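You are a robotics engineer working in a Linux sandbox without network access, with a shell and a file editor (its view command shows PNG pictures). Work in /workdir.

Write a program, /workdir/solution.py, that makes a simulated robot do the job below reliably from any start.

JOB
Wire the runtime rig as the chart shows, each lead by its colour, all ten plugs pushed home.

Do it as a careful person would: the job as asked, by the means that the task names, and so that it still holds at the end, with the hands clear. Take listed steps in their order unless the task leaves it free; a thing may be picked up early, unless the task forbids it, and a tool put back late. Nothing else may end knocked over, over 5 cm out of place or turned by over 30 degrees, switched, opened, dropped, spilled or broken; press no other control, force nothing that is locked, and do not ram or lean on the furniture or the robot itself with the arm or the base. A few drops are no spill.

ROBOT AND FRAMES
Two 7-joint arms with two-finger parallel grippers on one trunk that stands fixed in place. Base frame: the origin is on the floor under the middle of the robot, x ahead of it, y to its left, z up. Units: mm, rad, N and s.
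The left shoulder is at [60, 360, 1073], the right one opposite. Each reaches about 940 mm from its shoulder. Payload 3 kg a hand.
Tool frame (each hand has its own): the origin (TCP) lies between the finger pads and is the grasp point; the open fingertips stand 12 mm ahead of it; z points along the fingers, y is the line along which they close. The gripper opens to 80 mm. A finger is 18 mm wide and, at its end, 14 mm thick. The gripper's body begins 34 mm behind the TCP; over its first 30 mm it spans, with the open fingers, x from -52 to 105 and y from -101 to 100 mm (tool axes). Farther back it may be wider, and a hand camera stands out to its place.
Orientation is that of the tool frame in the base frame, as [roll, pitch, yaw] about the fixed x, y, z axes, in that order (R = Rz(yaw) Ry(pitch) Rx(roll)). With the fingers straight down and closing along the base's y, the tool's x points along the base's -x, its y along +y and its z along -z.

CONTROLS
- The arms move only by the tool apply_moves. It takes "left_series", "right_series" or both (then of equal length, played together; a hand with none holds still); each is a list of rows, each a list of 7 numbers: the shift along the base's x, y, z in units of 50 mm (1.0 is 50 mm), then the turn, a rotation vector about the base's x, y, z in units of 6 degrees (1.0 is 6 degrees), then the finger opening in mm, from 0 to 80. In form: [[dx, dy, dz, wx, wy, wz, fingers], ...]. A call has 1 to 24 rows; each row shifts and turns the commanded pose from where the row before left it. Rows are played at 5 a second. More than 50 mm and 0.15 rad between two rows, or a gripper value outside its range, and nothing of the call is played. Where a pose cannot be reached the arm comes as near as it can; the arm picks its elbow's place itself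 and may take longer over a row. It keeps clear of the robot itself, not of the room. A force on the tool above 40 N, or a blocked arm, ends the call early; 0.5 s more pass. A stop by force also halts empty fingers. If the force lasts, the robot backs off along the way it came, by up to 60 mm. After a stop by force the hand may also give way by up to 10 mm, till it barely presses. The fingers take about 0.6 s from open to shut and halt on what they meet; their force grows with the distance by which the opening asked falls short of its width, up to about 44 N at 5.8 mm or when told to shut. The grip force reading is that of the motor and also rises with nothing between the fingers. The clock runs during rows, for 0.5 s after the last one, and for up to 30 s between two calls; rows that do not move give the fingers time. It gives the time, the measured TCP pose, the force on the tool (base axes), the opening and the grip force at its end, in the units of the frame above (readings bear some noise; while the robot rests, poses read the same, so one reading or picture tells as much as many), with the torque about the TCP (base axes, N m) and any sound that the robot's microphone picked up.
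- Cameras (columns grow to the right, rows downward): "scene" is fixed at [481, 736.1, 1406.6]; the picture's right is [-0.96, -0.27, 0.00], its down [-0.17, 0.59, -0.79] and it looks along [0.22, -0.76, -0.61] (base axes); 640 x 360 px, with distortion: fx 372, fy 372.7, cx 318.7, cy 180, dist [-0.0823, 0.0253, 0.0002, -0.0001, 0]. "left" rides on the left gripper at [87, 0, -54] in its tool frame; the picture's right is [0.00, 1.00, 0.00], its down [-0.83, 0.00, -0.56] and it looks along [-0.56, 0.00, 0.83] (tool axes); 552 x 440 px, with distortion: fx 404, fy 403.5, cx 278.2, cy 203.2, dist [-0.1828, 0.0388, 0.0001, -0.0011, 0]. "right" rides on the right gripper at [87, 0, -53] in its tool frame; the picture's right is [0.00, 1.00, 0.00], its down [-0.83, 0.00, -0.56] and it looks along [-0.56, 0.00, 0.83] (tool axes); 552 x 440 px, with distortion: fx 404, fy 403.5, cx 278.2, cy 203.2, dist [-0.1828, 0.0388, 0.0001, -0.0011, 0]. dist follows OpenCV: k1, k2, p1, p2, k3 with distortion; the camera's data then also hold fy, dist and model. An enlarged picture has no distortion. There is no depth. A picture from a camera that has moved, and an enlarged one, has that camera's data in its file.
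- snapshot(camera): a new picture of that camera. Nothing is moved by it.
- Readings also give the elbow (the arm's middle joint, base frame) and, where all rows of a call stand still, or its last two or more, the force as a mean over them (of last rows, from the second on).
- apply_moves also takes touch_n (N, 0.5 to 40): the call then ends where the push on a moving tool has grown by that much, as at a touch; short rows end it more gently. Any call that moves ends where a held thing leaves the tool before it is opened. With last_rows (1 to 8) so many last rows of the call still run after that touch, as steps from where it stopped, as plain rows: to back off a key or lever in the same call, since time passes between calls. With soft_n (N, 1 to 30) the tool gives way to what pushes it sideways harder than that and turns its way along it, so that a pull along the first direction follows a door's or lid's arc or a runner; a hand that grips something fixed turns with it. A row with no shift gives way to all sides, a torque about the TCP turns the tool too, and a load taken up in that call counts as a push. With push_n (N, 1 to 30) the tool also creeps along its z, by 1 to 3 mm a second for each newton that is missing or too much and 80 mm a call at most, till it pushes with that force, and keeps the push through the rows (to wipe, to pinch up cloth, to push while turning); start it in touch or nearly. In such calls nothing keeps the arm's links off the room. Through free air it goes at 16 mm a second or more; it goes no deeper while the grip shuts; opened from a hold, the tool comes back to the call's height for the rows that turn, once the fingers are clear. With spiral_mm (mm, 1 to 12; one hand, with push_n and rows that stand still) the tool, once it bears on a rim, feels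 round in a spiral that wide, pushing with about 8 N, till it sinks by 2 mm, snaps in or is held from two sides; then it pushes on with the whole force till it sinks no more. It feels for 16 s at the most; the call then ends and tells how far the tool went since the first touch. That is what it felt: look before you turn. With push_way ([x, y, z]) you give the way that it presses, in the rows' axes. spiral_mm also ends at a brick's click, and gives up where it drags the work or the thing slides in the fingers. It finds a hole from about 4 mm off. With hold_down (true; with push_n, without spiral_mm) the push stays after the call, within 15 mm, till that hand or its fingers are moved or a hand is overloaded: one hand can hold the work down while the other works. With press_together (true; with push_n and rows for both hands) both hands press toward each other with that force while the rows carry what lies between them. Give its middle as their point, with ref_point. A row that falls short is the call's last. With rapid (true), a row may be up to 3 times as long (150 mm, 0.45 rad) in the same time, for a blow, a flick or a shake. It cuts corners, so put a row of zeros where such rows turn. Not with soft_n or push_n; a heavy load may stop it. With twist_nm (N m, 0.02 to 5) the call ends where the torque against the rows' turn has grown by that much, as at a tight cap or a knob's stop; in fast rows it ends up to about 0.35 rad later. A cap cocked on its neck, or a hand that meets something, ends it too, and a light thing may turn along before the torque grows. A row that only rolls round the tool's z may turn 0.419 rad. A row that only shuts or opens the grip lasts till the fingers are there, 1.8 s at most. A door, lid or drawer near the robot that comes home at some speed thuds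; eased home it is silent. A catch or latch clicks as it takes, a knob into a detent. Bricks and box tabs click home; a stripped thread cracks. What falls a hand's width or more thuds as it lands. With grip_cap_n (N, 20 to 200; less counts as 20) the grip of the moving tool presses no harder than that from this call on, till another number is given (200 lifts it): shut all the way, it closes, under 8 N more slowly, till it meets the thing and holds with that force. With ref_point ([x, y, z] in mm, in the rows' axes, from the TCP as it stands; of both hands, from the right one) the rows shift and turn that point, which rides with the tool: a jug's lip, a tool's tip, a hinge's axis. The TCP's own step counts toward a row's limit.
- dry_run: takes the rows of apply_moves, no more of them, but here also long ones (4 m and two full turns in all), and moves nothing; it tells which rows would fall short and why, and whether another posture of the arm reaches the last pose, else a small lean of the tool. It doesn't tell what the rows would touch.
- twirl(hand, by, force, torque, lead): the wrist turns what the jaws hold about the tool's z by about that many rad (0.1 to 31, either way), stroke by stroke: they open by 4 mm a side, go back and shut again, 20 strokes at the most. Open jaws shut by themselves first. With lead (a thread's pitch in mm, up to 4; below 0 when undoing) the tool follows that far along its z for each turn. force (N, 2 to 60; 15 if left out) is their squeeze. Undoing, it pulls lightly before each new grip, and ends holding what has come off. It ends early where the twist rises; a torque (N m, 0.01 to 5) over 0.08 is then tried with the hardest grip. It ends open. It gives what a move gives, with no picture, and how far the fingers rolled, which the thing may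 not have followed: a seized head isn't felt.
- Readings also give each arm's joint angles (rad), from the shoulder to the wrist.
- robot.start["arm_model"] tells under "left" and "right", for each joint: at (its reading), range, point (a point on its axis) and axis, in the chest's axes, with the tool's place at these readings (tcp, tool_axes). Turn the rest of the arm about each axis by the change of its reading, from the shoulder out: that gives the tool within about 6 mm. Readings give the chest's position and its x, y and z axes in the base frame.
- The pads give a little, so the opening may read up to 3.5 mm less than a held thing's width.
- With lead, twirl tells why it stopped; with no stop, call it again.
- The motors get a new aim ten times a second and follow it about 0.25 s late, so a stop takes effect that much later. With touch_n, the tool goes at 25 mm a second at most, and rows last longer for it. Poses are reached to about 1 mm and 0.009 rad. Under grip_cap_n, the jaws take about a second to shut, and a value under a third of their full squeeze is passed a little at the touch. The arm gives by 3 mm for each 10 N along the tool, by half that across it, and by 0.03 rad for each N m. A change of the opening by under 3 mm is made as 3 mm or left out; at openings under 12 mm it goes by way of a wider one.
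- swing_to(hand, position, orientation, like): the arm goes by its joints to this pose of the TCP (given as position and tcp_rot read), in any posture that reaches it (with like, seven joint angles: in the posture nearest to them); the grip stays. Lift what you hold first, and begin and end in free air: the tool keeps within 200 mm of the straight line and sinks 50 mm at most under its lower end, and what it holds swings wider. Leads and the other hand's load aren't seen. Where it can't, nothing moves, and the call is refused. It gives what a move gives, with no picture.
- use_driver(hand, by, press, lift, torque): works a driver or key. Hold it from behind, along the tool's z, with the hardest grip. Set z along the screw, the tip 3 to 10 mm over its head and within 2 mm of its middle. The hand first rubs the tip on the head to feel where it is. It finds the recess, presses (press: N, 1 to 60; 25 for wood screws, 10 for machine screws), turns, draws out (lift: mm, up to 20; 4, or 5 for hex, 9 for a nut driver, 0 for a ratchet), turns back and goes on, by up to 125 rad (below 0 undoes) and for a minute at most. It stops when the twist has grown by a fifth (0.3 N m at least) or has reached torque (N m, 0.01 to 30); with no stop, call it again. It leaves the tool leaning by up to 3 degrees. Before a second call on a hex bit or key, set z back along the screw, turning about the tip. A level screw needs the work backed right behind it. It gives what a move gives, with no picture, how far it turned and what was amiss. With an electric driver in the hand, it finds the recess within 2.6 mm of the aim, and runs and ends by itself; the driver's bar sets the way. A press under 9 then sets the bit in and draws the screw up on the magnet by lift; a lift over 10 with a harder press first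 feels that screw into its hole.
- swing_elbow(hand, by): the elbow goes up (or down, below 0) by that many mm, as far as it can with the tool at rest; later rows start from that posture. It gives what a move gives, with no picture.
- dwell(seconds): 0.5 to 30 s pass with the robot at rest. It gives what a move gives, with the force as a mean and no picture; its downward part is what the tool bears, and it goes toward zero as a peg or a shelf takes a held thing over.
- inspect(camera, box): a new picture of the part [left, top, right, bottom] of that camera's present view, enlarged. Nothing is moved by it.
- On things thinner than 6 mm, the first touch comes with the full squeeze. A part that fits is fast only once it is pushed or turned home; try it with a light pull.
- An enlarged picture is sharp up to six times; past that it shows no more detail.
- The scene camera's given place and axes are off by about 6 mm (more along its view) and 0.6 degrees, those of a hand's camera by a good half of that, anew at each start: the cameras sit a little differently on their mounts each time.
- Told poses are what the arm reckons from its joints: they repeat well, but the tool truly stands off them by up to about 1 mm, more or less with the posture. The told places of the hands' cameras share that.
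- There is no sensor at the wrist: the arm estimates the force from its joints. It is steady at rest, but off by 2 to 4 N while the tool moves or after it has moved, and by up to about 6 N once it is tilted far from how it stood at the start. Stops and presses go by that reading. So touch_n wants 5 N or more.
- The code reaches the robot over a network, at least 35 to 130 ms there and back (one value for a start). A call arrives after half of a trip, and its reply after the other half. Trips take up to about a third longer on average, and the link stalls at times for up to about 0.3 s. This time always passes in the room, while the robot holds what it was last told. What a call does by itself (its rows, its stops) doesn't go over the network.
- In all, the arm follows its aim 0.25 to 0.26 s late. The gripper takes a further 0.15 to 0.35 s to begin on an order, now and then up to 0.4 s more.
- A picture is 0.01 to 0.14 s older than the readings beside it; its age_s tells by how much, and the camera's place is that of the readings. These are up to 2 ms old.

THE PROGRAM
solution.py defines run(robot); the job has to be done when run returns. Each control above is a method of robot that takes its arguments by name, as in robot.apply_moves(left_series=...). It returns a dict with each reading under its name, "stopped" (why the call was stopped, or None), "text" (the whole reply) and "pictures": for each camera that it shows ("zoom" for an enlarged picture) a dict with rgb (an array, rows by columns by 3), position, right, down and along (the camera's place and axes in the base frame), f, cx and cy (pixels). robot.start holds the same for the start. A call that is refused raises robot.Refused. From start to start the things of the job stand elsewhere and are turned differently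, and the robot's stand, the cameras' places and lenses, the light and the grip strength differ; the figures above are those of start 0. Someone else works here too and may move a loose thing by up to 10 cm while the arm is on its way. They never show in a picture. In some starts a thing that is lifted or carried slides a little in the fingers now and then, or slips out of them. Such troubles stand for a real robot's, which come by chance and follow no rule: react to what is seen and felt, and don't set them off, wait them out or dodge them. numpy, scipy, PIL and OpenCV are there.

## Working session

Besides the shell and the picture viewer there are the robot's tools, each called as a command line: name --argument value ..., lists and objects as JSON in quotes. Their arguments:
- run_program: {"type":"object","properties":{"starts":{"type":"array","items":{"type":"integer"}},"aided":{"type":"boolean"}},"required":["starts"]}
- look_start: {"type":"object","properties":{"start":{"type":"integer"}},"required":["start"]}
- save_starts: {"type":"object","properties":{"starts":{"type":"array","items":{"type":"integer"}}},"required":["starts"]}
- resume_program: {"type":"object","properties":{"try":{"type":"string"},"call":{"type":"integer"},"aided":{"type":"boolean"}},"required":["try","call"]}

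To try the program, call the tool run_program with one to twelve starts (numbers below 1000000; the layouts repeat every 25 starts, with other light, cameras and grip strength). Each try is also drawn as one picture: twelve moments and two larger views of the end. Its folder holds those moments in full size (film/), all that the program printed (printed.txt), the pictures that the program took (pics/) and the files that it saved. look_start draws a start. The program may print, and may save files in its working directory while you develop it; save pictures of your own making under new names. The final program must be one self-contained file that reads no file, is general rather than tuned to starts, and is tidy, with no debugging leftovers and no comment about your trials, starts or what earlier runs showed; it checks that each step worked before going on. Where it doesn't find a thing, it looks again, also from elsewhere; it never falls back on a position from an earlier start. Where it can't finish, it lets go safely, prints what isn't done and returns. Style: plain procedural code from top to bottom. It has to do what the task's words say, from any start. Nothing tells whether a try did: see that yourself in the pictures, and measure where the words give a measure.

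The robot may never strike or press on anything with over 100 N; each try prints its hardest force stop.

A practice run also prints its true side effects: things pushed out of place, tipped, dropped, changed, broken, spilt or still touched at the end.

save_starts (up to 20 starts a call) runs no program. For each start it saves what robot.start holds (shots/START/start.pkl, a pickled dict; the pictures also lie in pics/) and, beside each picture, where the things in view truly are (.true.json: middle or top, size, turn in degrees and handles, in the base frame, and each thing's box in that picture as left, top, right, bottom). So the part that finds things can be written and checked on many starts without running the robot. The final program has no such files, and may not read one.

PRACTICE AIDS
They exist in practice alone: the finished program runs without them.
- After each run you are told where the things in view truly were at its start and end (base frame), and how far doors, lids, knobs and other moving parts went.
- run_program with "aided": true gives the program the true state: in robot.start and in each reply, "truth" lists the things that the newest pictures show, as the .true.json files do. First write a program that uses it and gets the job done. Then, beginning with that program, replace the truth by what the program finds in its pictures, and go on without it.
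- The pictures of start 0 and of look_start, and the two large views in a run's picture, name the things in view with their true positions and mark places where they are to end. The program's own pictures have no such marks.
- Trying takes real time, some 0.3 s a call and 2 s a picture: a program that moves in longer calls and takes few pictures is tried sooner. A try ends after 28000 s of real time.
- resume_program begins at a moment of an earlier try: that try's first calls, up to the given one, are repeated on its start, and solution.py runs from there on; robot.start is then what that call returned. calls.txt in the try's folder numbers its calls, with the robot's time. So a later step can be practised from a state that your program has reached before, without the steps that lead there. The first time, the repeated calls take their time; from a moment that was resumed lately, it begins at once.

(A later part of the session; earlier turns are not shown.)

```bash
cd /workdir; cat src/g_insert* src/h_main* foot/dev.py
```

```text
# ---------------------------------------------------------------- plugging in

def edge(profile, places, low, high):
    """Where between low and high a line of colours changes most."""
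    smooth = cv2.GaussianBlur(profile[None], (0, 0), 1.0)[0]
    change = np.linalg.norm(np.gradient(smooth, axis=0), axis=1) * ((places > low) & (places < high))
    return np.interp(peak(change[None])[1], np.arange(len(places)), places)


def measure_shoulder(cell, view, colour, grip):
    """Where the held plug's shoulder lies from the TCP: at the height of the grasp, and by its apparent width."""
    radius, pin_radius, _ = PLUGS[colour]
    pos, rot = view["tool"]
    frame = rot @ grip_axes(0, grip["tilt"]).T
    base = pos + frame[:, 2] * expected_shoulder(colour, grip)[2]
    zoom = look(cell, grip["hand"], (view, corners(base, frame, (8, 42), (-16, 16), (0,))))
    along, across = np.arange(10, 38, 0.05), np.arange(-10, 10, 0.05)
    patch = sample(zoom, plane_grid(base, frame[:, 1], frame[:, 0], across, along))[0]
    strips = (abs(across) > pin_radius + 0.9) & (abs(across) < radius - 0.9)
    ahead = edge(patch[:, strips].mean(axis=1), along, 12, 36)
    profile = patch[(along > max(ahead - 6, 16.5)) & (along < max(ahead - 0.8, 17))].mean(axis=0)
    right, left = edge(profile, across, -radius - 2, -radius + 1.5), edge(profile, across, radius - 1.5, radius + 2)
    apparent = base + frame[:, 0] * ahead + frame[:, 1] * (left + right) / 2
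    scaled = zoom["origin"] + (apparent - zoom["origin"]) * 2.003 * radius / (left - right)
    log("shoulder", (apparent - pos) @ frame, (scaled - pos) @ frame, "true", [np.r_[(np.r_[p[:3]] + heading(np.radians(p[3])) * (21 - PLUGS[colour][2] / 2) - pos) @ frame, p[3] - np.degrees(np.arctan2(frame[1, 0], frame[0, 0])), p[4] - 90] for p in true_plugs(colour, True) if np.linalg.norm(p[:3] - pos) < 35])  #D
    keep("hand", view=zoom, colour=colour, grip=grip)  #D
    return (apparent - pos) @ frame, (scaled - pos) @ frame


def push_home(cell, hand, mouth, way, deepest, entered):
    """Push in short steps until the plug snaps in; gives that, and how far past the socket's mouth the hand got.

    A plug jams when it is pushed askew. So the hand gives way to side loads on a plug that it brings to the socket,
    and holds its line behind one that has entered already.
    """
    idle, start = np.array(cell["now"][hand + "_force"]), tool_pose(cell, hand)[0]
    search, steer, force = not entered, np.zeros(3), 0.0
    for _ in range(45):
        pos, rot = cell["aim"][hand]
        glide(cell, hand, pos + way * (2.0 if force < 22 else 1.4) + steer, rot, 0)
        at, load = tool_pose(cell, hand)[0], cell["now"][hand + "_force"] - idle
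        depth, force = (at - mouth) @ way, -load @ way
        aside, drift = load + force * way, at - start - (at - start) @ way * way
        steer = -0.6 * drift if entered else 0.15 * (aside - aside.clip(-4, 4))
        log(f"   push {depth:.1f} F {force:.1f}", load, tool_pose(cell, hand)[0] - mouth, "snap" in cell["now"]["text"], bool(cell["now"]["stopped"]))  #D
        on_rim = search and force > (7 if depth < -1.2 else 12) and depth < 0.8
        if on_rim:
            cell["now"] = cell["robot"].apply_moves(**{hand + "_series": [[0] * 7] * 2}, push_n=10, spiral_mm=6,
                                                    push_way=list(way))
            cell["aim"][hand] = tool_pose(cell, hand)
            search, steer, depth = False, np.zeros(3), (tool_pose(cell, hand)[0] - mouth) @ way
            log("   spiral", tool_pose(cell, hand)[0] - mouth, str(cell["now"]["stopped"])[30:110])  #D
        stuck = depth < 1.5 if on_rim else cell["now"]["stopped"] or force > 35
        if "snap" in cell["now"]["text"] or stuck or depth > deepest:
            break
    return "snap" in cell["now"]["text"], depth


def rear_end(cell, view, socket):
    """The middle of the rear end of a plug's body at its socket, or None if the picture shows no plug there."""
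    colour, yaw, step = cell["plugged"][socket], cell["boxes"][socket[0]][2], 0.25
    point, frame = socket_place(cell, socket), turn(UP, yaw)
    along, across = np.arange(-60, -2, step), np.arange(-15, 15, step)
    patch = sample(view, plane_grid(point, frame[:, 0], frame[:, 1], along, across))[0]
    inside = plug_outline(colour, *np.meshgrid(np.arange(-26, -5, step), np.arange(-9, 9, step)))
    template = np.exp(np.clip(inside + 0.5, 0, 1)[..., None] * TINTS[colour]).astype(np.float32)
    row, column, score = peak(likeness(patch, template))
    aside, rough = row * step - 6, along[int(column)] + 11
    flanks = abs(abs(across - aside) - PLUGS[colour][0] + 1.1) < 0.6
    ahead = edge(patch[flanks].mean(axis=0), along, rough - 4, rough + 9)
    log("seated", socket, round(score, 2), round(-BODY - ahead, 1), round(aside, 1))  #D
    return point + frame @ (ahead, aside, 0) if score > SEATED_LIKENESS else None


def press_home(cell, socket, hand):
    """Take a plug that sticks in its socket by the boot, and push its body home from behind."""
    yaw, point = cell["boxes"][socket[0]][2], socket_place(cell, socket)
    way, rot = heading(yaw), grip_axes(yaw)
    log("PRESS", socket)  #D
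    set_fingers(cell, hand, 50)
    if not make_room(cell, hand) or not travel(cell, hand, point - way * 50 + UP * 50, rot):
        return
    view = look(cell, hand)
    keep("press", view=view, cell=cell, socket=socket)  #D
    rear = rear_end(cell, view, socket)
    if rear is None:
        return
    pos = rear - way * 18 + UP * 2.4
    glide(cell, hand, pos + UP * 40, rot, 20, rest=3)
    if glide(cell, hand, pos, rot, 20, stride=5, touch_n=12):
        set_fingers(cell, hand, 0)
        log("boot", cell["now"][hand + "_gripper_width"], cell["now"][hand + "_force"])  #D
        if push_home(cell, hand, pos, way, 30, entered=True)[0]:
            cell["stuck"].discard(socket)
        else:
            glide(cell, hand, tool_pose(cell, hand)[0], rot, 0)
    let_go(cell, hand)


def insert(cell, colour, socket, grip):
    """Carry the held plug to its socket and push it in; gives "home", "stuck" (part way), "snagged" or None."""
    hand, pin = grip["hand"], PLUGS[colour][2]
    name, label = socket
    shoulder = expected_shoulder(colour, grip)
    for attempt in range(3):
        yaw = cell["boxes"][name][2]
        home, rot = home_pose(socket_place(cell, socket), yaw, grip, shoulder)
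        before = home - heading(yaw) * (pin + STAND_OFF)
        if attempt == 0 and not travel(cell, hand, np.r_[before[:2], CARRY_Z], rot, held_points(grip)):
            return None
        if not glide(cell, hand, before, rot, 0, stride=15) or not holds(cell, grip):
            log("LOST", cell["now"][hand + "_gripper_width"], cell["now"]["stopped"])  #D
            return None
        view = look(cell, hand)
        keep("socket", view=view, socket=socket, cell=cell, grip=grip, colour=colour)  #D
        if snagged(view, colour, grip):
            log("SNAGGED")  #D
            return "snagged"
        shoulder = measure_shoulder(cell, view, colour, grip)[attempt % 2]
        point = follow_box(cell, view, name).get(label)
        log("socket", socket, point, cell["boxes"][name] * [1, 1, 57.3], true_box(name), "force", cell["now"][hand + "_force"])  #D
        if point is None or shoulder[0] < 17.5:
            return None
        way = heading(cell["boxes"][name][2])
        home, rot = home_pose(point, cell["boxes"][name][2], grip, shoulder)
        mouth = home - way * pin
        glide(cell, hand, mouth - way * 5, rot, 0, stride=12)
        glide(cell, hand, 2 * (mouth - way * 5) - tool_pose(cell, hand)[0], rot, 0)
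        snapped, depth = push_home(cell, hand, mouth, way, pin + min(shoulder[0] - 17, 6), entered=False)
        if snapped or depth > 3:
            return "home" if snapped else "stuck"
        log("NO ENTRY")  #D
        glide(cell, hand, tool_pose(cell, hand)[0] - way * (depth + 10), rot, 0, stride=8)
    return None


def review(cell, name):
    """Look at an instrument's plugs and see to those that are not home; tells whether all of them were."""
    pose = cell["boxes"][name]
    y, way = pose[1], heading(pose[2])
    view = overview(cell, nearer_hand(y), y, nearer=100)
    if view is None:
        return False
    keep("final", view=view, cell=cell, name=name)  #D
    follow_lettering(cell, view, name)
    rears = {socket: rear_end(cell, view, socket) for socket in cell["plugged"] if socket[0] == name}
    missing = [socket for socket, rear in rears.items() if rear is None]
    loose = [socket for socket, rear in rears.items()
             if rear is not None and (socket in cell["stuck"] or (socket_place(cell, socket) - rear) @ way > BODY + 3)]
    view = overview(cell, nearer_hand(y), y) if missing else None
    if view is not None:
        log("MISSING", missing)  #D
        follow_lettering(cell, view, name)
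        for socket in missing:
            if find_socket(view, cell["boxes"][name], *socket, 9) is not None:
                del cell["plugged"][socket]
                cell["stuck"].discard(socket)
    for socket in loose:
        press_home(cell, socket, nearer_hand(socket_place(cell, socket)[1]))
    return not missing and not loose


# ---------------------------------------------------------------- the job

def nearest_socket(cell, plug):
    return min(open_sockets(cell, plug["colour"]), key=lambda socket: abs(socket_place(cell, socket)[1] - plug["pose"][1]))


def pairings(cell, colour, plugs):
    """Which plug goes to which socket, with a cost for how much that disturbs the lead's other end if done first."""
    sockets = open_sockets(cell, colour)
    if len(plugs) == 1:
        return [(0.0, plugs[0], nearest_socket(cell, plugs[0]))]
    ahead = sum(heading(plug["pose"][2]) for plug in plugs) + 0.5 * heading(rig_yaw(cell))
    across = np.array([-ahead[1], ahead[0]]) / np.linalg.norm(ahead)
    left, right = sorted(plugs, key=lambda plug: -plug["pose"][:2] @ across)
    spreads = ((socket_place(cell, sockets[0])[:2] - right["pose"][:2]) @ across,
               (left["pose"][:2] - socket_place(cell, sockets[1])[:2]) @ across)
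    costs = [max(spread - 80, 3 * (80 - spread)) for spread in spreads]
    first, second = [(left, sockets[0]), (right, sockets[1])][::1 if costs[0] < costs[1] else -1]
    return [(0.0, *first), (min(1 + abs(costs[0] - costs[1]) / 30, 12), *second)]


def note_miss(cell, grip):
    log("MISS")  #D
    cell["misses"].append(grasp_pose(grip["pose"], grip)[0][:2])


def plan_move(cell, plug, socket):
    """The cheapest grip that brings a plug to a better place, or None."""
    shift = plan_shift(cell, plug, free_spots(cell, plug, socket))
    drag = plan_drag(cell, plug) if shift is None or shift["cost"] > 5 else None
    return min(filter(None, (shift, drag)), key=lambda grip: grip["cost"], default=None)


def drag_plug(cell, plug, grip):
    """Tug or rake a plug along the bench."""
    hand = grip["hand"]
    log("DRAG", plug["colour"], show([plug]), show(grip))  #D
    if close_on(cell, dict(plug, pose=grip["pose"]), grip) and holds(cell, grip):
        pos, rot = cell["aim"][hand]
        glide(cell, hand, pos + grip["pull"] + UP * (0.5 + 0.2 * grip["opening"]), rot, 0, stride=5, touch_n=10)
        log("dragged", tool_pose(cell, hand)[0] - pos, bool(cell["now"]["stopped"]))  #D
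        keep("dragged", view=look(cell, hand))  #D
    let_go(cell, hand)
    note_miss(cell, grip)


def shift_plug(cell, plug, grip):
    """Carry a plug to a free spot."""
    log("SHIFT", plug["colour"], show([plug]), show(grip))  #D
    hand, plug = grip["hand"], look_closely(cell, plug, grip)
    closer = plug and plan_shift(cell, plug, grip["spots"], [hand])
    log("replan", show(closer))  #D
    if not closer or not take(cell, plug, closer, closer["aim"][0][2] + HOVER):
        note_miss(cell, closer or grip)
        return
    pos, rot = closer["aim"]
    if not travel(cell, hand, pos + UP * HOVER, rot, held_points(closer)):
        note_miss(cell, closer)
    lay_down(cell, closer)


def plug_in(cell, plug, socket, grip):
    """Take a plug and push it home."""
    hand, colour, plug = grip["hand"], plug["colour"], look_closely(cell, plug, grip)
    closer = plug and plan_grip(cell, plug, socket, [hand])
    log("replan", show(closer))  #D
    if not closer or not take(cell, plug, closer, CARRY_Z):
        note_miss(cell, closer or grip)
        return
    raised = cell["aim"][hand]
    outcome = insert(cell, colour, socket, closer)
    if outcome == "snagged":
        travel(cell, hand, *raised, held_points(closer))
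    if outcome in (None, "snagged"):
        lay_down(cell, closer, 20 if outcome else 0)
        note_miss(cell, closer)
        return
    let_go(cell, hand)
    log("left", cell["now"][hand + "_force"])  #D
    cell["plugged"][socket] = colour
    if outcome == "stuck":
        cell["stuck"].add(socket)
        press_home(cell, socket, hand)
    log("PLUGGED", colour, socket, cell["now"]["time"])  #D


def move_plug(cell, plug, grip):
    if "pull" in grip:
        drag_plug(cell, plug, grip)
    else:
        shift_plug(cell, plug, grip)


def clear_lanes(cell, colour):
    """Move other leads' plugs away from where this lead will hang over them."""
    sockets = open_sockets(cell, colour)
    y = np.mean([socket_place(cell, socket)[1] for socket in sockets])
    for _ in range(3):
        views = panorama(cell, y, 40)
        if not views:
            return
        bench = bench_map(cell, *views)
        keep("lanes", view=views[0], more=views[1:], colour=colour, cell=cell)  #D
        others = [other for other in WIRING if other != colour and open_sockets(cell, other) and bench[other].sum() > 200]
        plugs = [plug for other in others for plug in find_plugs(bench, other)[:2]
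                 if plug["likeness"] > CLEAR_LIKENESS and in_lane(cell, plug["pose"], sockets)]
        plug = min(plugs, key=lambda found: misses_at(cell, found["pose"], 16), default=None)
        grip = plug and plan_move(cell, plug, nearest_socket(cell, plug))
        if grip is None:
            return
        move_plug(cell, plug, grip)


def work_on(cell, colour):
    """Do the next thing that a lead needs: plug one end in, or first lay it out for that. Tells whether there was any."""
    checkpoint(cell)  #D
    plugs = seek(cell, colour)
    least, choice = np.inf, None
    for cost, plug, socket in pairings(cell, colour, plugs) if plugs else ():
        grip = plan_grip(cell, plug, socket) if cost < least else None
        log("plan", colour, socket, round(cost, 1), show([plug]), show(grip))  #D
        if grip and cost + grip["cost"] < least:
            least, choice = cost + grip["cost"], (plug, socket, grip)
        grip = plan_move(cell, plug, socket) if cost + SHIFT_COST < least else None
        if grip and cost + SHIFT_COST + grip["cost"] < least:
            least, choice = cost + SHIFT_COST + grip["cost"], (plug, None, grip)
    if choice is None:
        return False
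    plug, socket, grip = choice
    cell["last_seen"][colour] = np.mean([other["pose"][1] for other in plugs if other is not plug] or [plug["pose"][1]])
    if socket is None:
        move_plug(cell, plug, grip)
    else:
        plug_in(cell, plug, socket, grip)
    return True


def run(robot):
    cell = new_cell(robot)
    cell = restore(cell)  #D
    if not cell["boxes"] and not survey(cell):
        print("Nothing is wired: the instruments were not found.")
        return
    steady_boxes(cell)
    for _ in range(3):
        for colour in ("red", "black", "yellow", "white", "green"):
            if open_sockets(cell, colour):
                checkpoint(cell)  #D
                clear_lanes(cell, colour)
            for _ in range(10):
                if not open_sockets(cell, colour) or not work_on(cell, colour):
                    break
        checkpoint(cell)  #D
        unsure = [name for name in reversed(BOXES) if not review(cell, name)]
        if not unsure and len(cell["plugged"]) == 2 * len(WIRING):
            break
    for hand in HANDS:
        park(cell, hand)
    for colour in WIRING:
        for name, label in open_sockets(cell, colour):
            print(f"Not done: the {colour} lead is not plugged into {label} on the {name}.")
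    for name in unsure:
        print(f"Not sure: a plug on the {name} did not look fully home.")




# ---- development aids
import pickle as _pk, copy as _cp, os as _os
np.set_printoptions(precision=1, suppress=True, linewidth=250)
_D = dict(truth=[], kept=[], log=open("log.txt", "w"), calls=0, cells={}, trace=[])
def log(*a):
    print(f"[{_D['calls']}]", *[str(x).replace("array","").replace("np.float64","").replace("  "," ") for x in a], file=_D["log"], flush=True)
def show(x):
    if isinstance(x, list): return [np.r_[p["pose"] * [1, 1, 57.3], 100 * p["likeness"]].round(1).tolist() for p in x]
    return x and {k: v if isinstance(v, (str, tuple)) and k != "aim" else v[0].round().tolist() if k == "aim" else v[:2].round().tolist() if k == "pull" else round(float(v), 2) for k, v in x.items() if k not in ("pose", "thickness", "spots")}
def _slim(cell): return _cp.deepcopy({k: v for k, v in cell.items() if k not in ("robot", "now")})
def keep(tag, **k):
    if k.get("view") is None: return
    if "cell" in k: k["cell"] = _slim(k["cell"])
    if "grip" in k: k["grip"] = {a: b for a, b in k["grip"].items() if a != "spots"}
    k["more"] = [dict(v, rgb=cv2.imencode(".png", v["rgb"])[1]) for v in k.get("more", [])]
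    k["view"] = dict(k["view"], rgb=cv2.imencode(".png", k["view"]["rgb"])[1])
    _D["kept"].append(dict(k, tag=tag, truth=_D["truth"], call=_D["calls"]))
def checkpoint(cell): _D["cells"][_D["calls"]] = _slim(cell); log("-- checkpoint")
def restore(cell):
    if RESUME is None: return cell
    cells = _pk.load(open(f"/workdir/runs/{RESUME[0]}/cells.pkl", "rb")); _D["calls"] = RESUME[1]
    return dict(cell, **cells[RESUME[1]])
def true_plugs(colour, raw=False):
    T = [t for t in _D["truth"] if t["name"] == colour + " plug"]
    if raw:
        return [np.r_[t["centre"], (t["yaw"] + 270) % 360 - 180, t["tilt"]] for t in T]
    return [np.r_[np.array(t["centre"]) + heading(np.radians(t["yaw"] + 90)) * (6 - PLUGS[colour][2] / 2), (t["yaw"] + 270) % 360 - 180, t["tilt"] - 90].round().astype(int).tolist() for t in T]
def true_box(name):
    return [np.r_[(np.array(t["centre"]) - heading(np.radians(t["yaw"] + 90)) * t["size"][1] / 2)[:2], t["yaw"] + 90] for t in _D["truth"]
            if t["name"] == dict(supply="bench supply", driver="driver box", sphere="light sphere", logger="runtime logger")[name]]
class _Spy:
    def __init__(s, r): s._r = r; s.start = r.start; s.Refused = r.Refused
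    def __getattr__(s, n):
        def f(**k):
            r = getattr(s._r, n)(**k)
            _D["calls"] += 1
            _D["trace"].append(dict(call=_D["calls"], name=n, stopped=r.get("stopped"), **{k: r.get(k) for k in r if k.startswith(("left_", "right_")) or k == "time"}))
            if r.get("pictures"): _D["truth"] = r.get("truth") or []
            if r.get("stopped") and "touch_n" not in k and "spiral_mm" not in k: log("!! STOP", n, r["stopped"][:120])
            for l in r["text"].split("\n"):
                if l.startswith("heard") and l != "heard: snap": log("!!", l)
            return r
        return f
_run = run
def run(robot):
    try:
        _run(_Spy(robot))
    finally:
        _pk.dump(_D["kept"], open("kept.pkl", "wb")); _pk.dump(_D["cells"], open("cells.pkl", "wb")); _pk.dump(_D["trace"], open("trace.pkl", "wb"))
RESUME = None
```

```bash
cd /workdir; cat src/b_cam* src/d_plug* src/e_survey*
```

```text
# ---------------------------------------------------------------- cameras

def corrected(picture, fix):
    """The picture's camera, shifted and turned on its mount by fix (six numbers, in its own axes)."""
    axes = np.stack([picture["right"], picture["down"], picture["along"]], axis=1)
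    return dict(picture, origin=picture["position"] + axes @ fix[:3],
                axes=axes @ Rotation.from_rotvec(fix[3:]).as_matrix())


def project(view, points):
    """Pixels of points in the base frame."""
    local = (np.asarray(points, float) - view["origin"]) @ view["axes"]
    depth = np.maximum(local[..., 2], 1.0)
    x, y = local[..., 0] / depth, local[..., 1] / depth
    if "dist" in view:
        k1, k2, p1, p2, k3 = view["dist"]
        r = np.minimum(x * x + y * y, 1.6)
        scale = 1 + r * (k1 + r * (k2 + r * k3))
        x, y = (x * scale + 2 * p1 * x * y + p2 * (r + 2 * x * x),
                y * scale + p1 * (r + 2 * y * y) + 2 * p2 * x * y)
    return np.stack([view["f"] * x + view["cx"], view.get("fy", view["f"]) * y + view["cy"]], axis=-1)


def shows(view, point):
    pixel = project(view, point)
    return bool((pixel > 0).all() and (pixel < view["rgb"].shape[1::-1]).all())


def sample(view, points):
    """The picture's colours at a grid of points, and which of them it shows."""
    pixels = project(view, points).astype(np.float32)
    rows, columns = view["rgb"].shape[:2]
    seen = (pixels > 0).all(-1) & (pixels[..., 0] < columns - 1) & (pixels[..., 1] < rows - 1)
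    colours = cv2.remap(view["rgb"], pixels[..., 0], pixels[..., 1], cv2.INTER_LINEAR,
                        borderMode=cv2.BORDER_REPLICATE)
    return colours.astype(np.float32), seen


def plane_grid(origin, across, down, columns, rows):
    return origin + np.asarray(columns)[None, :, None] * across + np.asarray(rows)[:, None, None] * down


def likeness(image, template):
    """Correlation of a colour template with the image at every offset, each less its mean colour."""
    rows, columns = template.shape[:2]
    template = template - template.mean(axis=(0, 1))
    product = sum(cv2.matchTemplate(*pair, cv2.TM_CCORR) for pair in zip(cv2.split(image), cv2.split(template)))
    sums, squares = [table[rows:, columns:] - table[:-rows, columns:] - table[rows:, :-columns] + table[:-rows, :-columns]
                     for table in cv2.integral2(image, sdepth=cv2.CV_64F)]
    variance = (squares - sums ** 2 / (rows * columns)).sum(axis=-1)
    return product / np.sqrt(np.maximum(variance, 1e-6) * (template ** 2).sum())


def peak(scores):
    """Row and column of the highest score, to a fraction of a cell, and that score."""
    i, j = np.unravel_index(np.argmax(scores), scores.shape)
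    place = [float(i), float(j)]
    for axis, (line, k) in enumerate(((scores[:, j], i), (scores[i], j))):
        if 0 < k < len(line) - 1:
            place[axis] += 0.5 * (line[k + 1] - line[k - 1]) / max(2 * line[k] - line[k - 1] - line[k + 1], 1e-9)
    return place[0], place[1], float(scores[i, j])


# ---------------------------------------------------------------- loose plugs
# A plug's pose is (x, y, yaw): the middle of its body and the way its pin points.

def hidden(cell, view, points):
    """Which points the fingers, the instruments or the plugs in them hide from a hand's camera."""
    blocks = [(origin, axes, np.array(low) - 1.5, np.array(high) + 1.5) for origin, axes, low, high in solids(cell)]
    half = view["opening"] / 2
    for side in (-1, 1):
        blocks += [(*view["tool"], (-10, side * (half + inner), near), (10, side * (half + outer), far))
                   for inner, outer, near, far in ((-1, 16, -7, 13), (2, 25, -17, -7), (6, 34, -28, -17))]
    covered = np.zeros(points.shape[:-1], bool)
    for origin, axes, low, high in blocks:
        start, rays = (view["origin"] - origin) @ axes, (points - view["origin"]) @ axes + 1e-9
        crossings = (low - start) / rays, (high - start) / rays
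        enter, leave = np.minimum(*crossings).max(axis=-1), np.maximum(*crossings).min(axis=-1)
        covered |= np.maximum(enter, 0) < np.minimum(leave, 1)
    return covered


def tint_shares(tint):
    """How much each pixel looks like each of the tints."""
    weights = {}
    for name, typical in TINTS.items():
        off = tint - np.array(typical, np.float32)
        brighter = off.mean(-1)
        colourful = np.ptp(typical) > 0.5
        distance = ((off - brighter[..., None]) ** 2).sum(-1) + (0.3 if colourful else 1.5) * brighter ** 2
        weights[name] = np.exp(-np.minimum(distance / 0.04, 60))
    total = sum(weights.values())
    return {name: weight / total for name, weight in weights.items()}


def tint_layers(cell, view, grid):
    """How much the points of a grid on the bench look like each tint, and which of them the picture shows.

    The "crisp" layers count white and black only at sharp edges, which patches of light and shadow lack.
    """
    colours, seen = sample(view, grid)
    seen &= grid[..., 0] > max(pose[0] for pose in cell["boxes"].values()) - BENCH_DEPTH
    seen[seen] = ~hidden(cell, view, grid[seen])
    crisp = cv2.dilate(cv2.morphologyEx(np.log(colours.mean(-1) + 2), cv2.MORPH_GRADIENT, np.ones((3, 3))), np.ones((3, 3)))
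    greyish = seen & (colours[..., 0] < 1.4 * colours[..., 2])
    usual = np.median(colours[greyish], axis=0) if greyish.any() else np.full(3, 128.0)
    colours[~seen] = usual
    near, wide = [cv2.medianBlur(colours.astype(np.uint8), size) + 2.0 for size in (45, 91)]
    tint = np.log((colours + 2) / np.where(near.mean(-1, keepdims=True) > 0.8 * wide.mean(-1, keepdims=True), near, 0.8 * wide))
    unusual = np.log(wide / (usual + 2))
    beyond = cv2.dilate(((np.ptp(unusual, axis=-1) > 0.25) | (unusual.mean(-1) < -0.6)).astype(np.uint8), np.ones((9, 9)))
    layers = dict(tint_shares(tint), doubt=0.12 * beyond)
    layers["black"] *= np.clip(tint.mean(-1) / TINTS["black"][0], 0, 1)
    sharpness = dict(white=np.clip(crisp / 0.1 - 1.4, 0, 1), black=np.clip(crisp / 0.2 - 1.6, 0, 1))
    layers.update({"crisp " + colour: layers[colour] * sharpness.get(colour, 1) for colour in WIRING})
    return layers, seen


def bench_map(cell, *views):
    """The bench from above as layers of tints, a cell a millimetre; later views fill in what the first one misses."""
    reach = int(0.85 * (views[0]["origin"][2] - TABLE_Z))
    corner, steps = views[0]["origin"][:2].round() - reach, np.arange(2 * reach + 1)
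    grid = plane_grid(np.r_[corner, TABLE_Z + 6], heading(0), heading(np.pi / 2), steps, steps)
    bench = dict(corner=corner, doubt=0.7)
    for view in reversed(views):
        layers, seen = tint_layers(cell, view, grid)
        bench.update({name: np.where(seen, layer, bench.get(name, 0)).astype(np.float32) for name, layer in layers.items()})
    return bench


def map_values(bench, layer, points):
    cells = (points[..., :2] - bench["corner"]).astype(np.float32)
    return cv2.remap(layer, cells[..., 0], cells[..., 1], cv2.INTER_LINEAR)


def plug_outline(colour, along, across):
    """How far inside a plug's outline these places lie, reckoned from the middle of its body."""
    behind = -BODY / 2 - along
    body = np.minimum(BODY / 2 - abs(along), PLUGS[colour][0] - abs(across))
    tail = np.minimum(np.interp(behind, (0, BOOT), (3.7, 2.2)) - abs(across), BODY / 2 - along)
    return np.maximum(body, tail)


def plug_weights(colour, along, across):
    """Weights that sum a tint's layer to 1 over a plug, and to less over anything longer or thinner."""
    depth = plug_outline(colour, along, across)
    weights = np.clip(2 * depth, -1, 1) * (depth > -4) * (along > -BODY / 2 - BOOT - 8)
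    weights *= np.where((abs(along) > BODY / 2) & (depth < 0) & (abs(across) > 2), 2.5, 1.0)
    weights *= np.where((abs(across) < 2) & (depth > 0), 0.5, 1.0)
    return (weights / weights[weights > 0].sum()).astype(np.float32)


def plug_grid(pose, along, across):
    return plane_grid(np.r_[pose[:2], 0], heading(pose[2]), heading(pose[2] + np.pi / 2), along, across)


def distinct(plugs):
    """The plugs, the clearest first, without those that repeat a clearer one."""
    kept = []
    for plug in sorted(plugs, key=lambda found: -found["likeness"]):
        offsets = [(plug["pose"] - other["pose"]) @ turn(UP, other["pose"][2])[:, :2] for other in kept]
        if all(np.linalg.norm(offset / (25, 9)) > 1 for offset in offsets):
            kept.append(plug)
    return kept


def cable_course(bench, colour, pose):
    """Poses along the cable behind a plug, 5 mm apart, each turned toward the plug."""
    place, yaw = pose[:2] - heading(pose[2])[:2] * (BODY / 2 + BOOT), pose[2]
    bends, course, covered = np.radians(np.arange(-36, 37, 3)), [], 0
    while len(course) < 28 and covered < 5:
        ways = np.stack([np.cos(yaw + bends), np.sin(yaw + bends)], axis=1)
        support = map_values(bench, bench["crisp " + colour], place - ways[:, None] * np.arange(2.0, 13)[:, None]).mean(axis=1)
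        support = np.convolve(support, np.ones(5) / 5, "same")
        best = np.argmax(support - 0.1 * abs(bends))
        covered = covered + 1 if support[best] < 0.25 else 0
        place, yaw = place - 5 * ways[best], yaw + bends[best]
        course.append(np.r_[place, yaw])
    return course[:len(course) - covered]


def fit_plug(bench, colour, layers, guess):
    """The plug that fits best near a guessed pose; the layers speak for and against it, as does a missing cable."""
    along, across = np.arange(-36, 20, 0.5), np.arange(-10, 10.1, 0.5)
    weights, scale = plug_weights(colour, *np.meshgrid(along, across)), np.array([1, 1, 0.05])

    def unlikeness(trial):
        points = plug_grid(trial * scale, along, across)
        return -(weights * np.where(weights > 0, *[map_values(bench, layer, points) for layer in layers])).sum()

    fit = minimize(unlikeness, guess / scale, method="Nelder-Mead",
                   options=dict(initial_simplex=guess / scale + np.eye(4, 3), xatol=0.1, fatol=1e-3))
    pose = np.r_[fit.x[:2], wrap(fit.x[2] * scale[2])]
    course = cable_course(bench, colour, pose)
    return dict(colour=colour, pose=pose, bench=bench, course=course, likeness=-fit.fun - 0.05 * max(0, 4 - len(course)))


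def find_plugs(bench, colour, wanted=2):
    """The loose plugs of a colour, the clearest first; the search ends with the wanted number of clear ones."""
    others = sum(bench[name] for name in WIRING if name not in (colour, "black"))
    cables = cv2.morphologyEx(others, cv2.MORPH_TOPHAT, cv2.getStructuringElement(cv2.MORPH_ELLIPSE, (9, 9)))
    thick = cv2.morphologyEx(bench[colour], cv2.MORPH_OPEN, cv2.getStructuringElement(cv2.MORPH_ELLIPSE, (7, 7)))
    layers = bench[colour] + 0.7 * cables, np.maximum(bench[colour] + thick, bench["doubt"]) / 2
    coarse = [cv2.blur(layer, (3, 3))[::2, ::2] for layer in layers]
    x, y = np.meshgrid(np.arange(-38.0, 39), np.arange(-38.0, 39))
    yaws, scores = np.radians(np.arange(0, 360, 12)), []
    for yaw in yaws:
        weights = plug_weights(colour, x * np.cos(yaw) + y * np.sin(yaw), y * np.cos(yaw) - x * np.sin(yaw))
        weights = 4 * cv2.blur(weights, (2, 2))[::2, ::2]
        scores.append(cv2.filter2D(coarse[0], -1, weights.clip(0)) + cv2.filter2D(coarse[1], -1, weights.clip(None, 0)))
    best, best_yaw = np.max(scores, axis=0), yaws[np.argmax(scores, axis=0)]
    plugs = []
    for _ in range(8):
        row, column = np.unravel_index(np.argmax(best), best.shape)
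        if best[row, column] < 0.65 * PLUG_LIKENESS or sum(plug["likeness"] > CLEAR_LIKENESS for plug in plugs) == wanted:
            break
        ridges = cv2.connectedComponents(cv2.dilate((best > 0.8 * best[row, column]).astype(np.uint8), np.ones((7, 7))))[1]
        best[ridges == ridges[row, column]] = 0
        guess = np.r_[bench["corner"] + (2 * column, 2 * row), best_yaw[row, column]]
        reverse, plug = sorted((fit_plug(bench, colour, layers, guess + UP * flip) for flip in (0, np.pi)),
                               key=lambda found: found["likeness"])
        if plug["likeness"] > max(PLUG_LIKENESS, reverse["likeness"] + 0.08):
            longer = fit_plug(bench, colour, layers, plug["pose"] + heading(plug["pose"][2]) * 12)
            plugs = distinct(plugs + [max(plug, longer, key=lambda found: found["likeness"])])
    return plugs


# ---------------------------------------------------------------- survey

def overview(cell, hand, y, nearer=0.0, tilt=TILT):
    """Bring a hand's camera high over the bench at y and take a picture."""
    face = min(cell["boxes"].values(), key=lambda pose: abs(pose[1] - y))
    camera = np.array([face[0] - 185 + nearer, max(y, cell["wall"] + 230), 1050])
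    rot = grip_axes(0.1 if hand == "left" else -0.1, tilt)
    if make_room(cell, hand) and travel(cell, hand, camera - rot @ CAMERA_MOUNT, rot):
        return look(cell, hand)
    return None


def panorama(cell, y, nearer):
    """Pictures of the bench at y: one toward the instruments, and one of what the fingers hide in that."""
    views = [overview(cell, nearer_hand(y), y, nearer, tilt) for tilt in (TILT, TILT - 0.35)]
    return [view for view in views if view is not None]


def survey(cell):
    """Find the four instruments, and from their sockets how the hands' cameras really sit."""
    views = []
    for hand, names in HANDS.items():
        side = 1 if hand == "left" else -1
        axes = turn([0, 1, 0], -0.25) @ np.diag([-1.0, 1.0, -1.0])
        for x, y in ((500, 190), (560, 270), (560, 130), (460, 300), (620, 200)):
            missing = [name for name in names if name not in cell["boxes"]]
            if missing and glide(cell, hand, np.array([x, side * y - 25.0, 1030]), axes, 80, stride=40):
                views.append(look(cell, hand))
                cell["boxes"].update(find_faces(views[-1], missing))
    if len(cell["boxes"]) < len(BOXES):
        return False
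    cell["wall"] = np.mean([pose[1] for pose in cell["boxes"].values()]) - WALL_FROM_RIG
    for hand in ("right", "left"):
        views += [overview(cell, hand, cell["boxes"][name][1], nearer=25) for name in HANDS[hand]]
    views = [view for view in views if view is not None]
    for reach in (18, 6):
        sightings = [dict(view=view, name=name, label=label, pixel=project(view, point)) for view in views
                     for name in BOXES for label, point in sight_sockets(cell, view, name, reach).items()]
        if len(sightings) < 12:
            return False
        misfit = calibrate(cell, sightings)
        views = [corrected(view, cell["fix"][view["hand"]]) for view in views]
    log("calibrated", len(sightings), round(misfit.max(), 2), {n: p * [1, 1, 57.3] for n, p in cell["boxes"].items()})  #D
    for view in views[-4:]:
        bench = bench_map(cell, view)
        for colour in WIRING:
            if colour not in cell["last_seen"] and bench[colour].sum() > 1500:
                plugs = [plug for plug in find_plugs(bench, colour) if plug["likeness"] > CLEAR_LIKENESS]
                if len(plugs) == 2:
                    cell["last_seen"][colour] = np.mean([plug["pose"][1] for plug in plugs])
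    return np.median(misfit) < 1.5


def open_sockets(cell, colour):
    return [socket for socket in WIRING[colour] if socket not in cell["plugged"]]


def socket_place(cell, socket):
    return socket_point(cell["boxes"][socket[0]], *socket)


def nearer_hand(y):
    return "left" if y > 0 else "right"


def check_box(cell, view, name):
    """See that an instrument stands where it did, and search the picture for it if it does not."""
    middle = face_frame(cell["boxes"][name])[0] + UP * 75
    unplugged = any((name, label) not in cell["plugged"] for label in BOXES[name]["sockets"])
    if unplugged and not follow_box(cell, view, name) and shows(view, middle):
        log("BOX SEARCH", name, true_box(name))  #D
        cell["boxes"].update(find_faces(view, [name]))
        follow_box(cell, view, name)


def rig_yaw(cell):
    return float(np.median([pose[2] for pose in cell["boxes"].values()]))


def back_up(cell, name):
    """Ease an instrument back with two fingertips until the riser behind it holds it."""
    pose, yaw = cell["boxes"][name], rig_yaw(cell)
    hand, way, rot, opening = nearer_hand(pose[1]), heading(yaw), grip_axes(yaw), 60.0
    touch = face_frame(pose)[0] + UP * 62 - way * (15 + (opening / 2 + 14) * abs(np.tan(pose[2] - yaw)))
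    if not make_room(cell, hand):
        return
    set_fingers(cell, hand, opening)
    if not travel(cell, hand, touch - way * 25, rot) or not glide(cell, hand, touch - way * 2, rot, opening, stride=6):
        return
    idle, force, slide = np.array(cell["now"][hand + "_force"]), 0.0, 0.0
    while force < 18 and slide < BOX_SLIDE and not cell["now"]["stopped"]:
        glide(cell, hand, cell["aim"][hand][0] + way * 1.6, rot, opening)
        force = (idle - cell["now"][hand + "_force"]) @ way
        slide = (tool_pose(cell, hand)[0] - face_frame(pose)[0]) @ way + 15
        log(f"   back {slide:.1f} F {force:.1f}")  #D
    glide(cell, hand, cell["aim"][hand][0] - way * 30, rot, opening, stride=10)
    cell["boxes"][name] = np.r_[pose[:2] + way[:2] * max(slide, 0), yaw if slide > -2 else pose[2]]
    view = overview(cell, hand, pose[1], nearer=25)
    if view is not None:
        check_box(cell, view, name)
    log("BACKED", name, cell["boxes"][name] * [1, 1, 57.3], true_box(name))  #D


def steady_boxes(cell):
    """Back up the light instruments that stand out of line, as they would slide and turn under a plug."""
    def depth(name):
        return cell["boxes"][name][:2] @ heading(rig_yaw(cell))[:2]

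    for name in sorted(("driver", "sphere", "logger"), key=depth):
        if depth(name) < max(map(depth, BOXES)) - 4:
            back_up(cell, name)


def misses_at(cell, place, reach):
    """How often a grasp within reach of this place has failed."""
    return sum(np.linalg.norm(miss - place[:2]) < reach for miss in cell["misses"])


def seek(cell, colour):
    """Look for a lead's loose plugs: where they were seen last, then along the whole bench."""
    wanted = len(open_sockets(cell, colour))
    first = cell["last_seen"].get(colour, np.mean([socket_place(cell, socket)[1] for socket in WIRING[colour]]))
    right_end, left_end = cell["boxes"]["logger"][1] - 60, cell["boxes"]["supply"][1] + 90
    stands = ((0, 10), (90, 60), (-90, 60), (0, -40), (0, 110), (250, 0), (-250, 0), (420, 0), (-420, 0))
    plugs = []
    for count, (shift, nearer) in enumerate(stands):
        y = float(np.clip(first + shift, right_end, left_end))
        views = panorama(cell, y, nearer)
        if not views:
            continue
        for name, _ in open_sockets(cell, colour):
            check_box(cell, views[0], name)
        found = [dict(plug, likeness=plug["likeness"] - 0.04 * misses_at(cell, plug["pose"], 16))
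                 for plug in find_plugs(bench_map(cell, *views), colour, wanted)]
        plugs = distinct(plugs + found)[:wanted]
        keep("seek", view=views[0], more=views[1:], colour=colour, cell=cell)  #D
        log("seek", colour, round(y), show(found), "true", true_plugs(colour))  #D
        clear = sum(plug["likeness"] > CLEAR_LIKENESS for plug in plugs)
        if clear == wanted or (clear and count >= 2) or (plugs and count >= 4):
            break
    return plugs
```

```bash
cd /workdir; cat ev.py t35.py t29.py rg.sh lg.sh ed.py; ls runs | tail -40; python3 ev.py '021*'
```

```text
# ev.py GLOB...: one line of events per run
import glob,re,sys
for pat in sys.argv[1:]:
  for f in sorted(glob.glob(f'/workdir/runs/{pat}/log.txt'),key=lambda f:int(f.split('start')[1].split('/')[0])):
    out=[];cur='';skip=False
    for l in open(f):
        n=l[1:l.index(']')] if l.startswith('[') else ''
        m=re.search(r'\] (SHIFT|DRAG|PULL) (\w+)',l)
        if m:
            if cur: out.append(cur)
            cur=('S' if m[1]=='SHIFT' else 'P' if m[1]=='PULL' else 'R' if "'rise'" in l else 'T')+m[2][0]; skip=m[1]!='SHIFT'
        elif re.search(r'\] (seek|lanes)',l) and cur: out.append(cur); cur=''
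        elif 'SWEEP' in l: cur+='~'
        elif 'DRAW' in l: cur+='<'
        elif 'close []' in l or 'replan None' in l: cur+='?'*('?' not in cur)
        elif 'SNAGGED' in l or re.search(r'foreign ([1-9]\d\.|\d+\.\d+ .*\(19\))',l): cur+='#'*('#' not in cur)
        elif 'spiral' in l: cur+='@'
        elif 'PRESS' in l: cur+='p'
        elif 'NO ENTRY' in l or 'LOST' in l: cur+='!'
        elif '!!' in l or 'travel' in l or 'BOX S' in l: cur+='*'*('*' not in cur)
        elif 'MISS' in l and 'MISSING' not in l:
            out.append(cur+('' if skip else 'X')+f'({n})'); cur=''; skip=False
        elif 'PLUGGED' in l: out.append(cur+l.split('PLUGGED ')[1][0]); cur=''
    print(f.split('/')[-2].replace('_start',':'),' '.join(out),cur)
import glob,re,numpy as np,sys
np.set_printoptions(precision=1,suppress=True,linewidth=220)
S=[]
for f in sorted(glob.glob('runs/018*/log.txt')+glob.glob('runs/02*/log.txt')):
    cur=None
    for l in open(f):
        if '] socket (' in l:
            cur=dict(run=f.split('/')[1],sock=re.search(r", '([^']+)'\)",l)[1],P=[],spiral=False,call=l[1:l.index(']')],snap=False); S.append(cur)
        elif 'PRESS' in l or 'PLUGGED' in l or 'NO ENTRY' in l: cur=None
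        elif cur and 'spiral' in l: cur['spiral']=l.split('spiral')[1][:20]
        elif cur and '  push' in l:
            v=[float(x) for x in re.findall(r'-?\d+\.\d*',l.split('push')[1])]
            if not cur['spiral']: cur['P'].append(v)
            cur['snap']|='] True' in l
kind=lambda s:'banana' if s[:3] in('OUT','IN ') else 'barrel' if 'LED' in s else 'jack'
for k in('banana','barrel','jack'):
    G=[s for s in S if kind(s['sock'])==k and not s['spiral'] and s['P']]
    print(k,len(G),'snap',sum(s['snap'] for s in G))
    ds=np.array([-3,-2,-1,0,1,2,3,4,6])
    F=np.array([np.interp(ds,np.array(s['P'])[:,0],np.array(s['P'])[:,1]) for s in G])
    for p in(50,90,98,100): print('  ',p,np.percentile(F,p,axis=0))
    O=np.array([s['P'][0][6:8] for s in G]); print('   first offset',O.mean(0),O.std(0))
    O=np.array([[np.interp(4,np.array(s['P'])[:,0],np.array(s['P'])[:,j]) for j in(3,4,6,7)] for s in G]); print('   at 4 mm Fy Fz y z',O.mean(0),O.std(0))
for s in S:
    if s['spiral']: P=np.array(s['P']); print(s['run'],s['call'],s['sock'],' '.join(f'{a:.1f}:{b:.0f}' for a,b in P[:,:2]),'load',P[-1,3:5],'off',P[0,6:8],P[-1,6:8],s['spiral'],s['snap'])
from dev import *
run='020_start10'
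tr={t['call']:t for t in pickle.load(open(f'runs/{run}/trace.pkl','rb'))}
cells=pickle.load(open(f'runs/{run}/cells.pkl','rb')); cell=cells[max(c for c in cells if c<367)]
print(cell['wall'],{n:p.round(0) for n,p in cell['boxes'].items()})
for c in (364,367,368,369,370,371,383,384,385,386,387,389,402,403,404):
    t=tr[c]
    if 'right_joint angles' not in t: continue
    q=np.array(t['right_joint angles']); pos,rot,P,A=arm_chain(cell,'right',q)
    print(c,t['name'],q,np.array(t['right_position']).round(),'elb',P[3].round(),'wr',P[5].round(),np.round([g for *_,g in wall_gaps(cell,P,A)]),np.round(t['right_force']), bool(t['stopped']))
home,rot=home_pose(socket_place(cell,('sphere','TEMP')),cell['boxes']['sphere'][2],dict(tilt=.66,roll=0),np.array([23,0,-10]))
print(posture(cell,'right',np.array([615,-121.4,815]),rot))
print(cell['arms']['right']['point'],cell['arms']['right']['range'].T)
#!/bin/bash
# rg.sh RUN FROM TO [width]: log lines of these calls
awk -v a=$2 -v b=$3 '{n=substr($1,2)+0} n>=a && n<=b' runs/$1/log.txt | grep -v checkpoint | sed -E "s/'thickness': \([^)]*\), //; s/'//g; s/False//g" | cut -c1-${4:-150}
#!/bin/bash
# lg.sh RUN : condensed log
grep -E "MISS|DRAG|DRAW|SNAG|SHIFT|SWEEP|BACKED|NO ENTRY|boot|MISSING|LOST|!!|not near|travel|PLUGGED|PRESS|BOX S|spiral|foreign [1-9]|foreign.*19" runs/$1/log.txt | sed -E "s/'thickness': \([^)]*\), //; s/'//g" | cut -c1-${2:-170}
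def sub(p,a,b,n=1):
    s=open(p).read(); assert a in s,(p,a); open(p,'w').write(s.replace(a,b,n))
def between(p,a,b,new):
    s=open(p).read(); i=s.index(a); j=s.index(b,i+1) if b else len(s); open(p,'w').write(s[:i]+new+s[j:])
015_start17
015_start18
015_start7
016_start18
017_start18
018_start15
018_start18
018_start19
018_start2
018_start20
018_start21
018_start22
018_start23
018_start24
018_start7
019_start19
020_start1
020_start10
020_start11
020_start12
020_start13
020_start19
020_start21
020_start22
020_start4
020_start6
020_start8
020_start9
021_start26
021_start27
021_start29
021_start31
021_start32
021_start33
021_start35
021_start36
021_start38
021_start43
021_start45
021_start46
021:26 r r b b y Ry~(253) Sy @py w w g Rg~(459) Sg g p*pp
021:27 Sb r r b <b y Ty(236) <y Sg w X(339) X(351) X(363) X(375) X(387) Tw(402) <w g Rg~(498) g 
021:29 Sb Sb r r b b y y w w g Rg~(432) Tg(447) Tg(462) * Tg(493) Tg(508) *X(527) *X(546) *X(565) Sg g 
021:31 Sb Sb r <r b b Sw y y w w Tg(400) <g Tg(450) Tg(465) g 
021:32 r r b b y py w w g g 
021:33 r r b b y y w Tw(310) *X(331) w Tg*(384) Tg(400) <g Tg(454) Tg(469) *?X(475) *?X(481) *?X(487) Sg*?X(492) Sg*?X(497) * Tg(523) *?X(529) * *?X(537) * Sg#<X(559) * Sg#<X(581) Sg#<X(601) Sg#<X(621) Sg#<X(641) Sg#<X(661) Sg#<X(681) Sg#<X(715) Sg#<X(735) Sg#<X(755) Sg Tg(790) Tg(805) *?X(811) *?X(817) *?X(823) Tg*(830) *
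021:35 Sb r r b Tb(193) <b y y Sg w *X(379) *X(399) * *?X(404) *?X(409) *?X(414) Sw*?X(429) Sw w g Tg(561) Tg(576) g 
021:36 Sb Sb Sb r r b Tb(235) Tb(250) <b y y w w Tg(448) <g Tg(499) g 
021:38 * Sb Sb Sb r r b b y y Sg w w g Tg(435) Tg(450) g 
021:43 r r b <b y y Sg w w g Rg~(384) #<X(404) ~X(421) #<X(443) Rg(458) g 
021:45 Sb Sb Sb r r @b Tb(202) b y y w w g g 
021:46 r r b * b y y w w ~X(365) g ~X(416) Tg(431) Tg(446) g 
```

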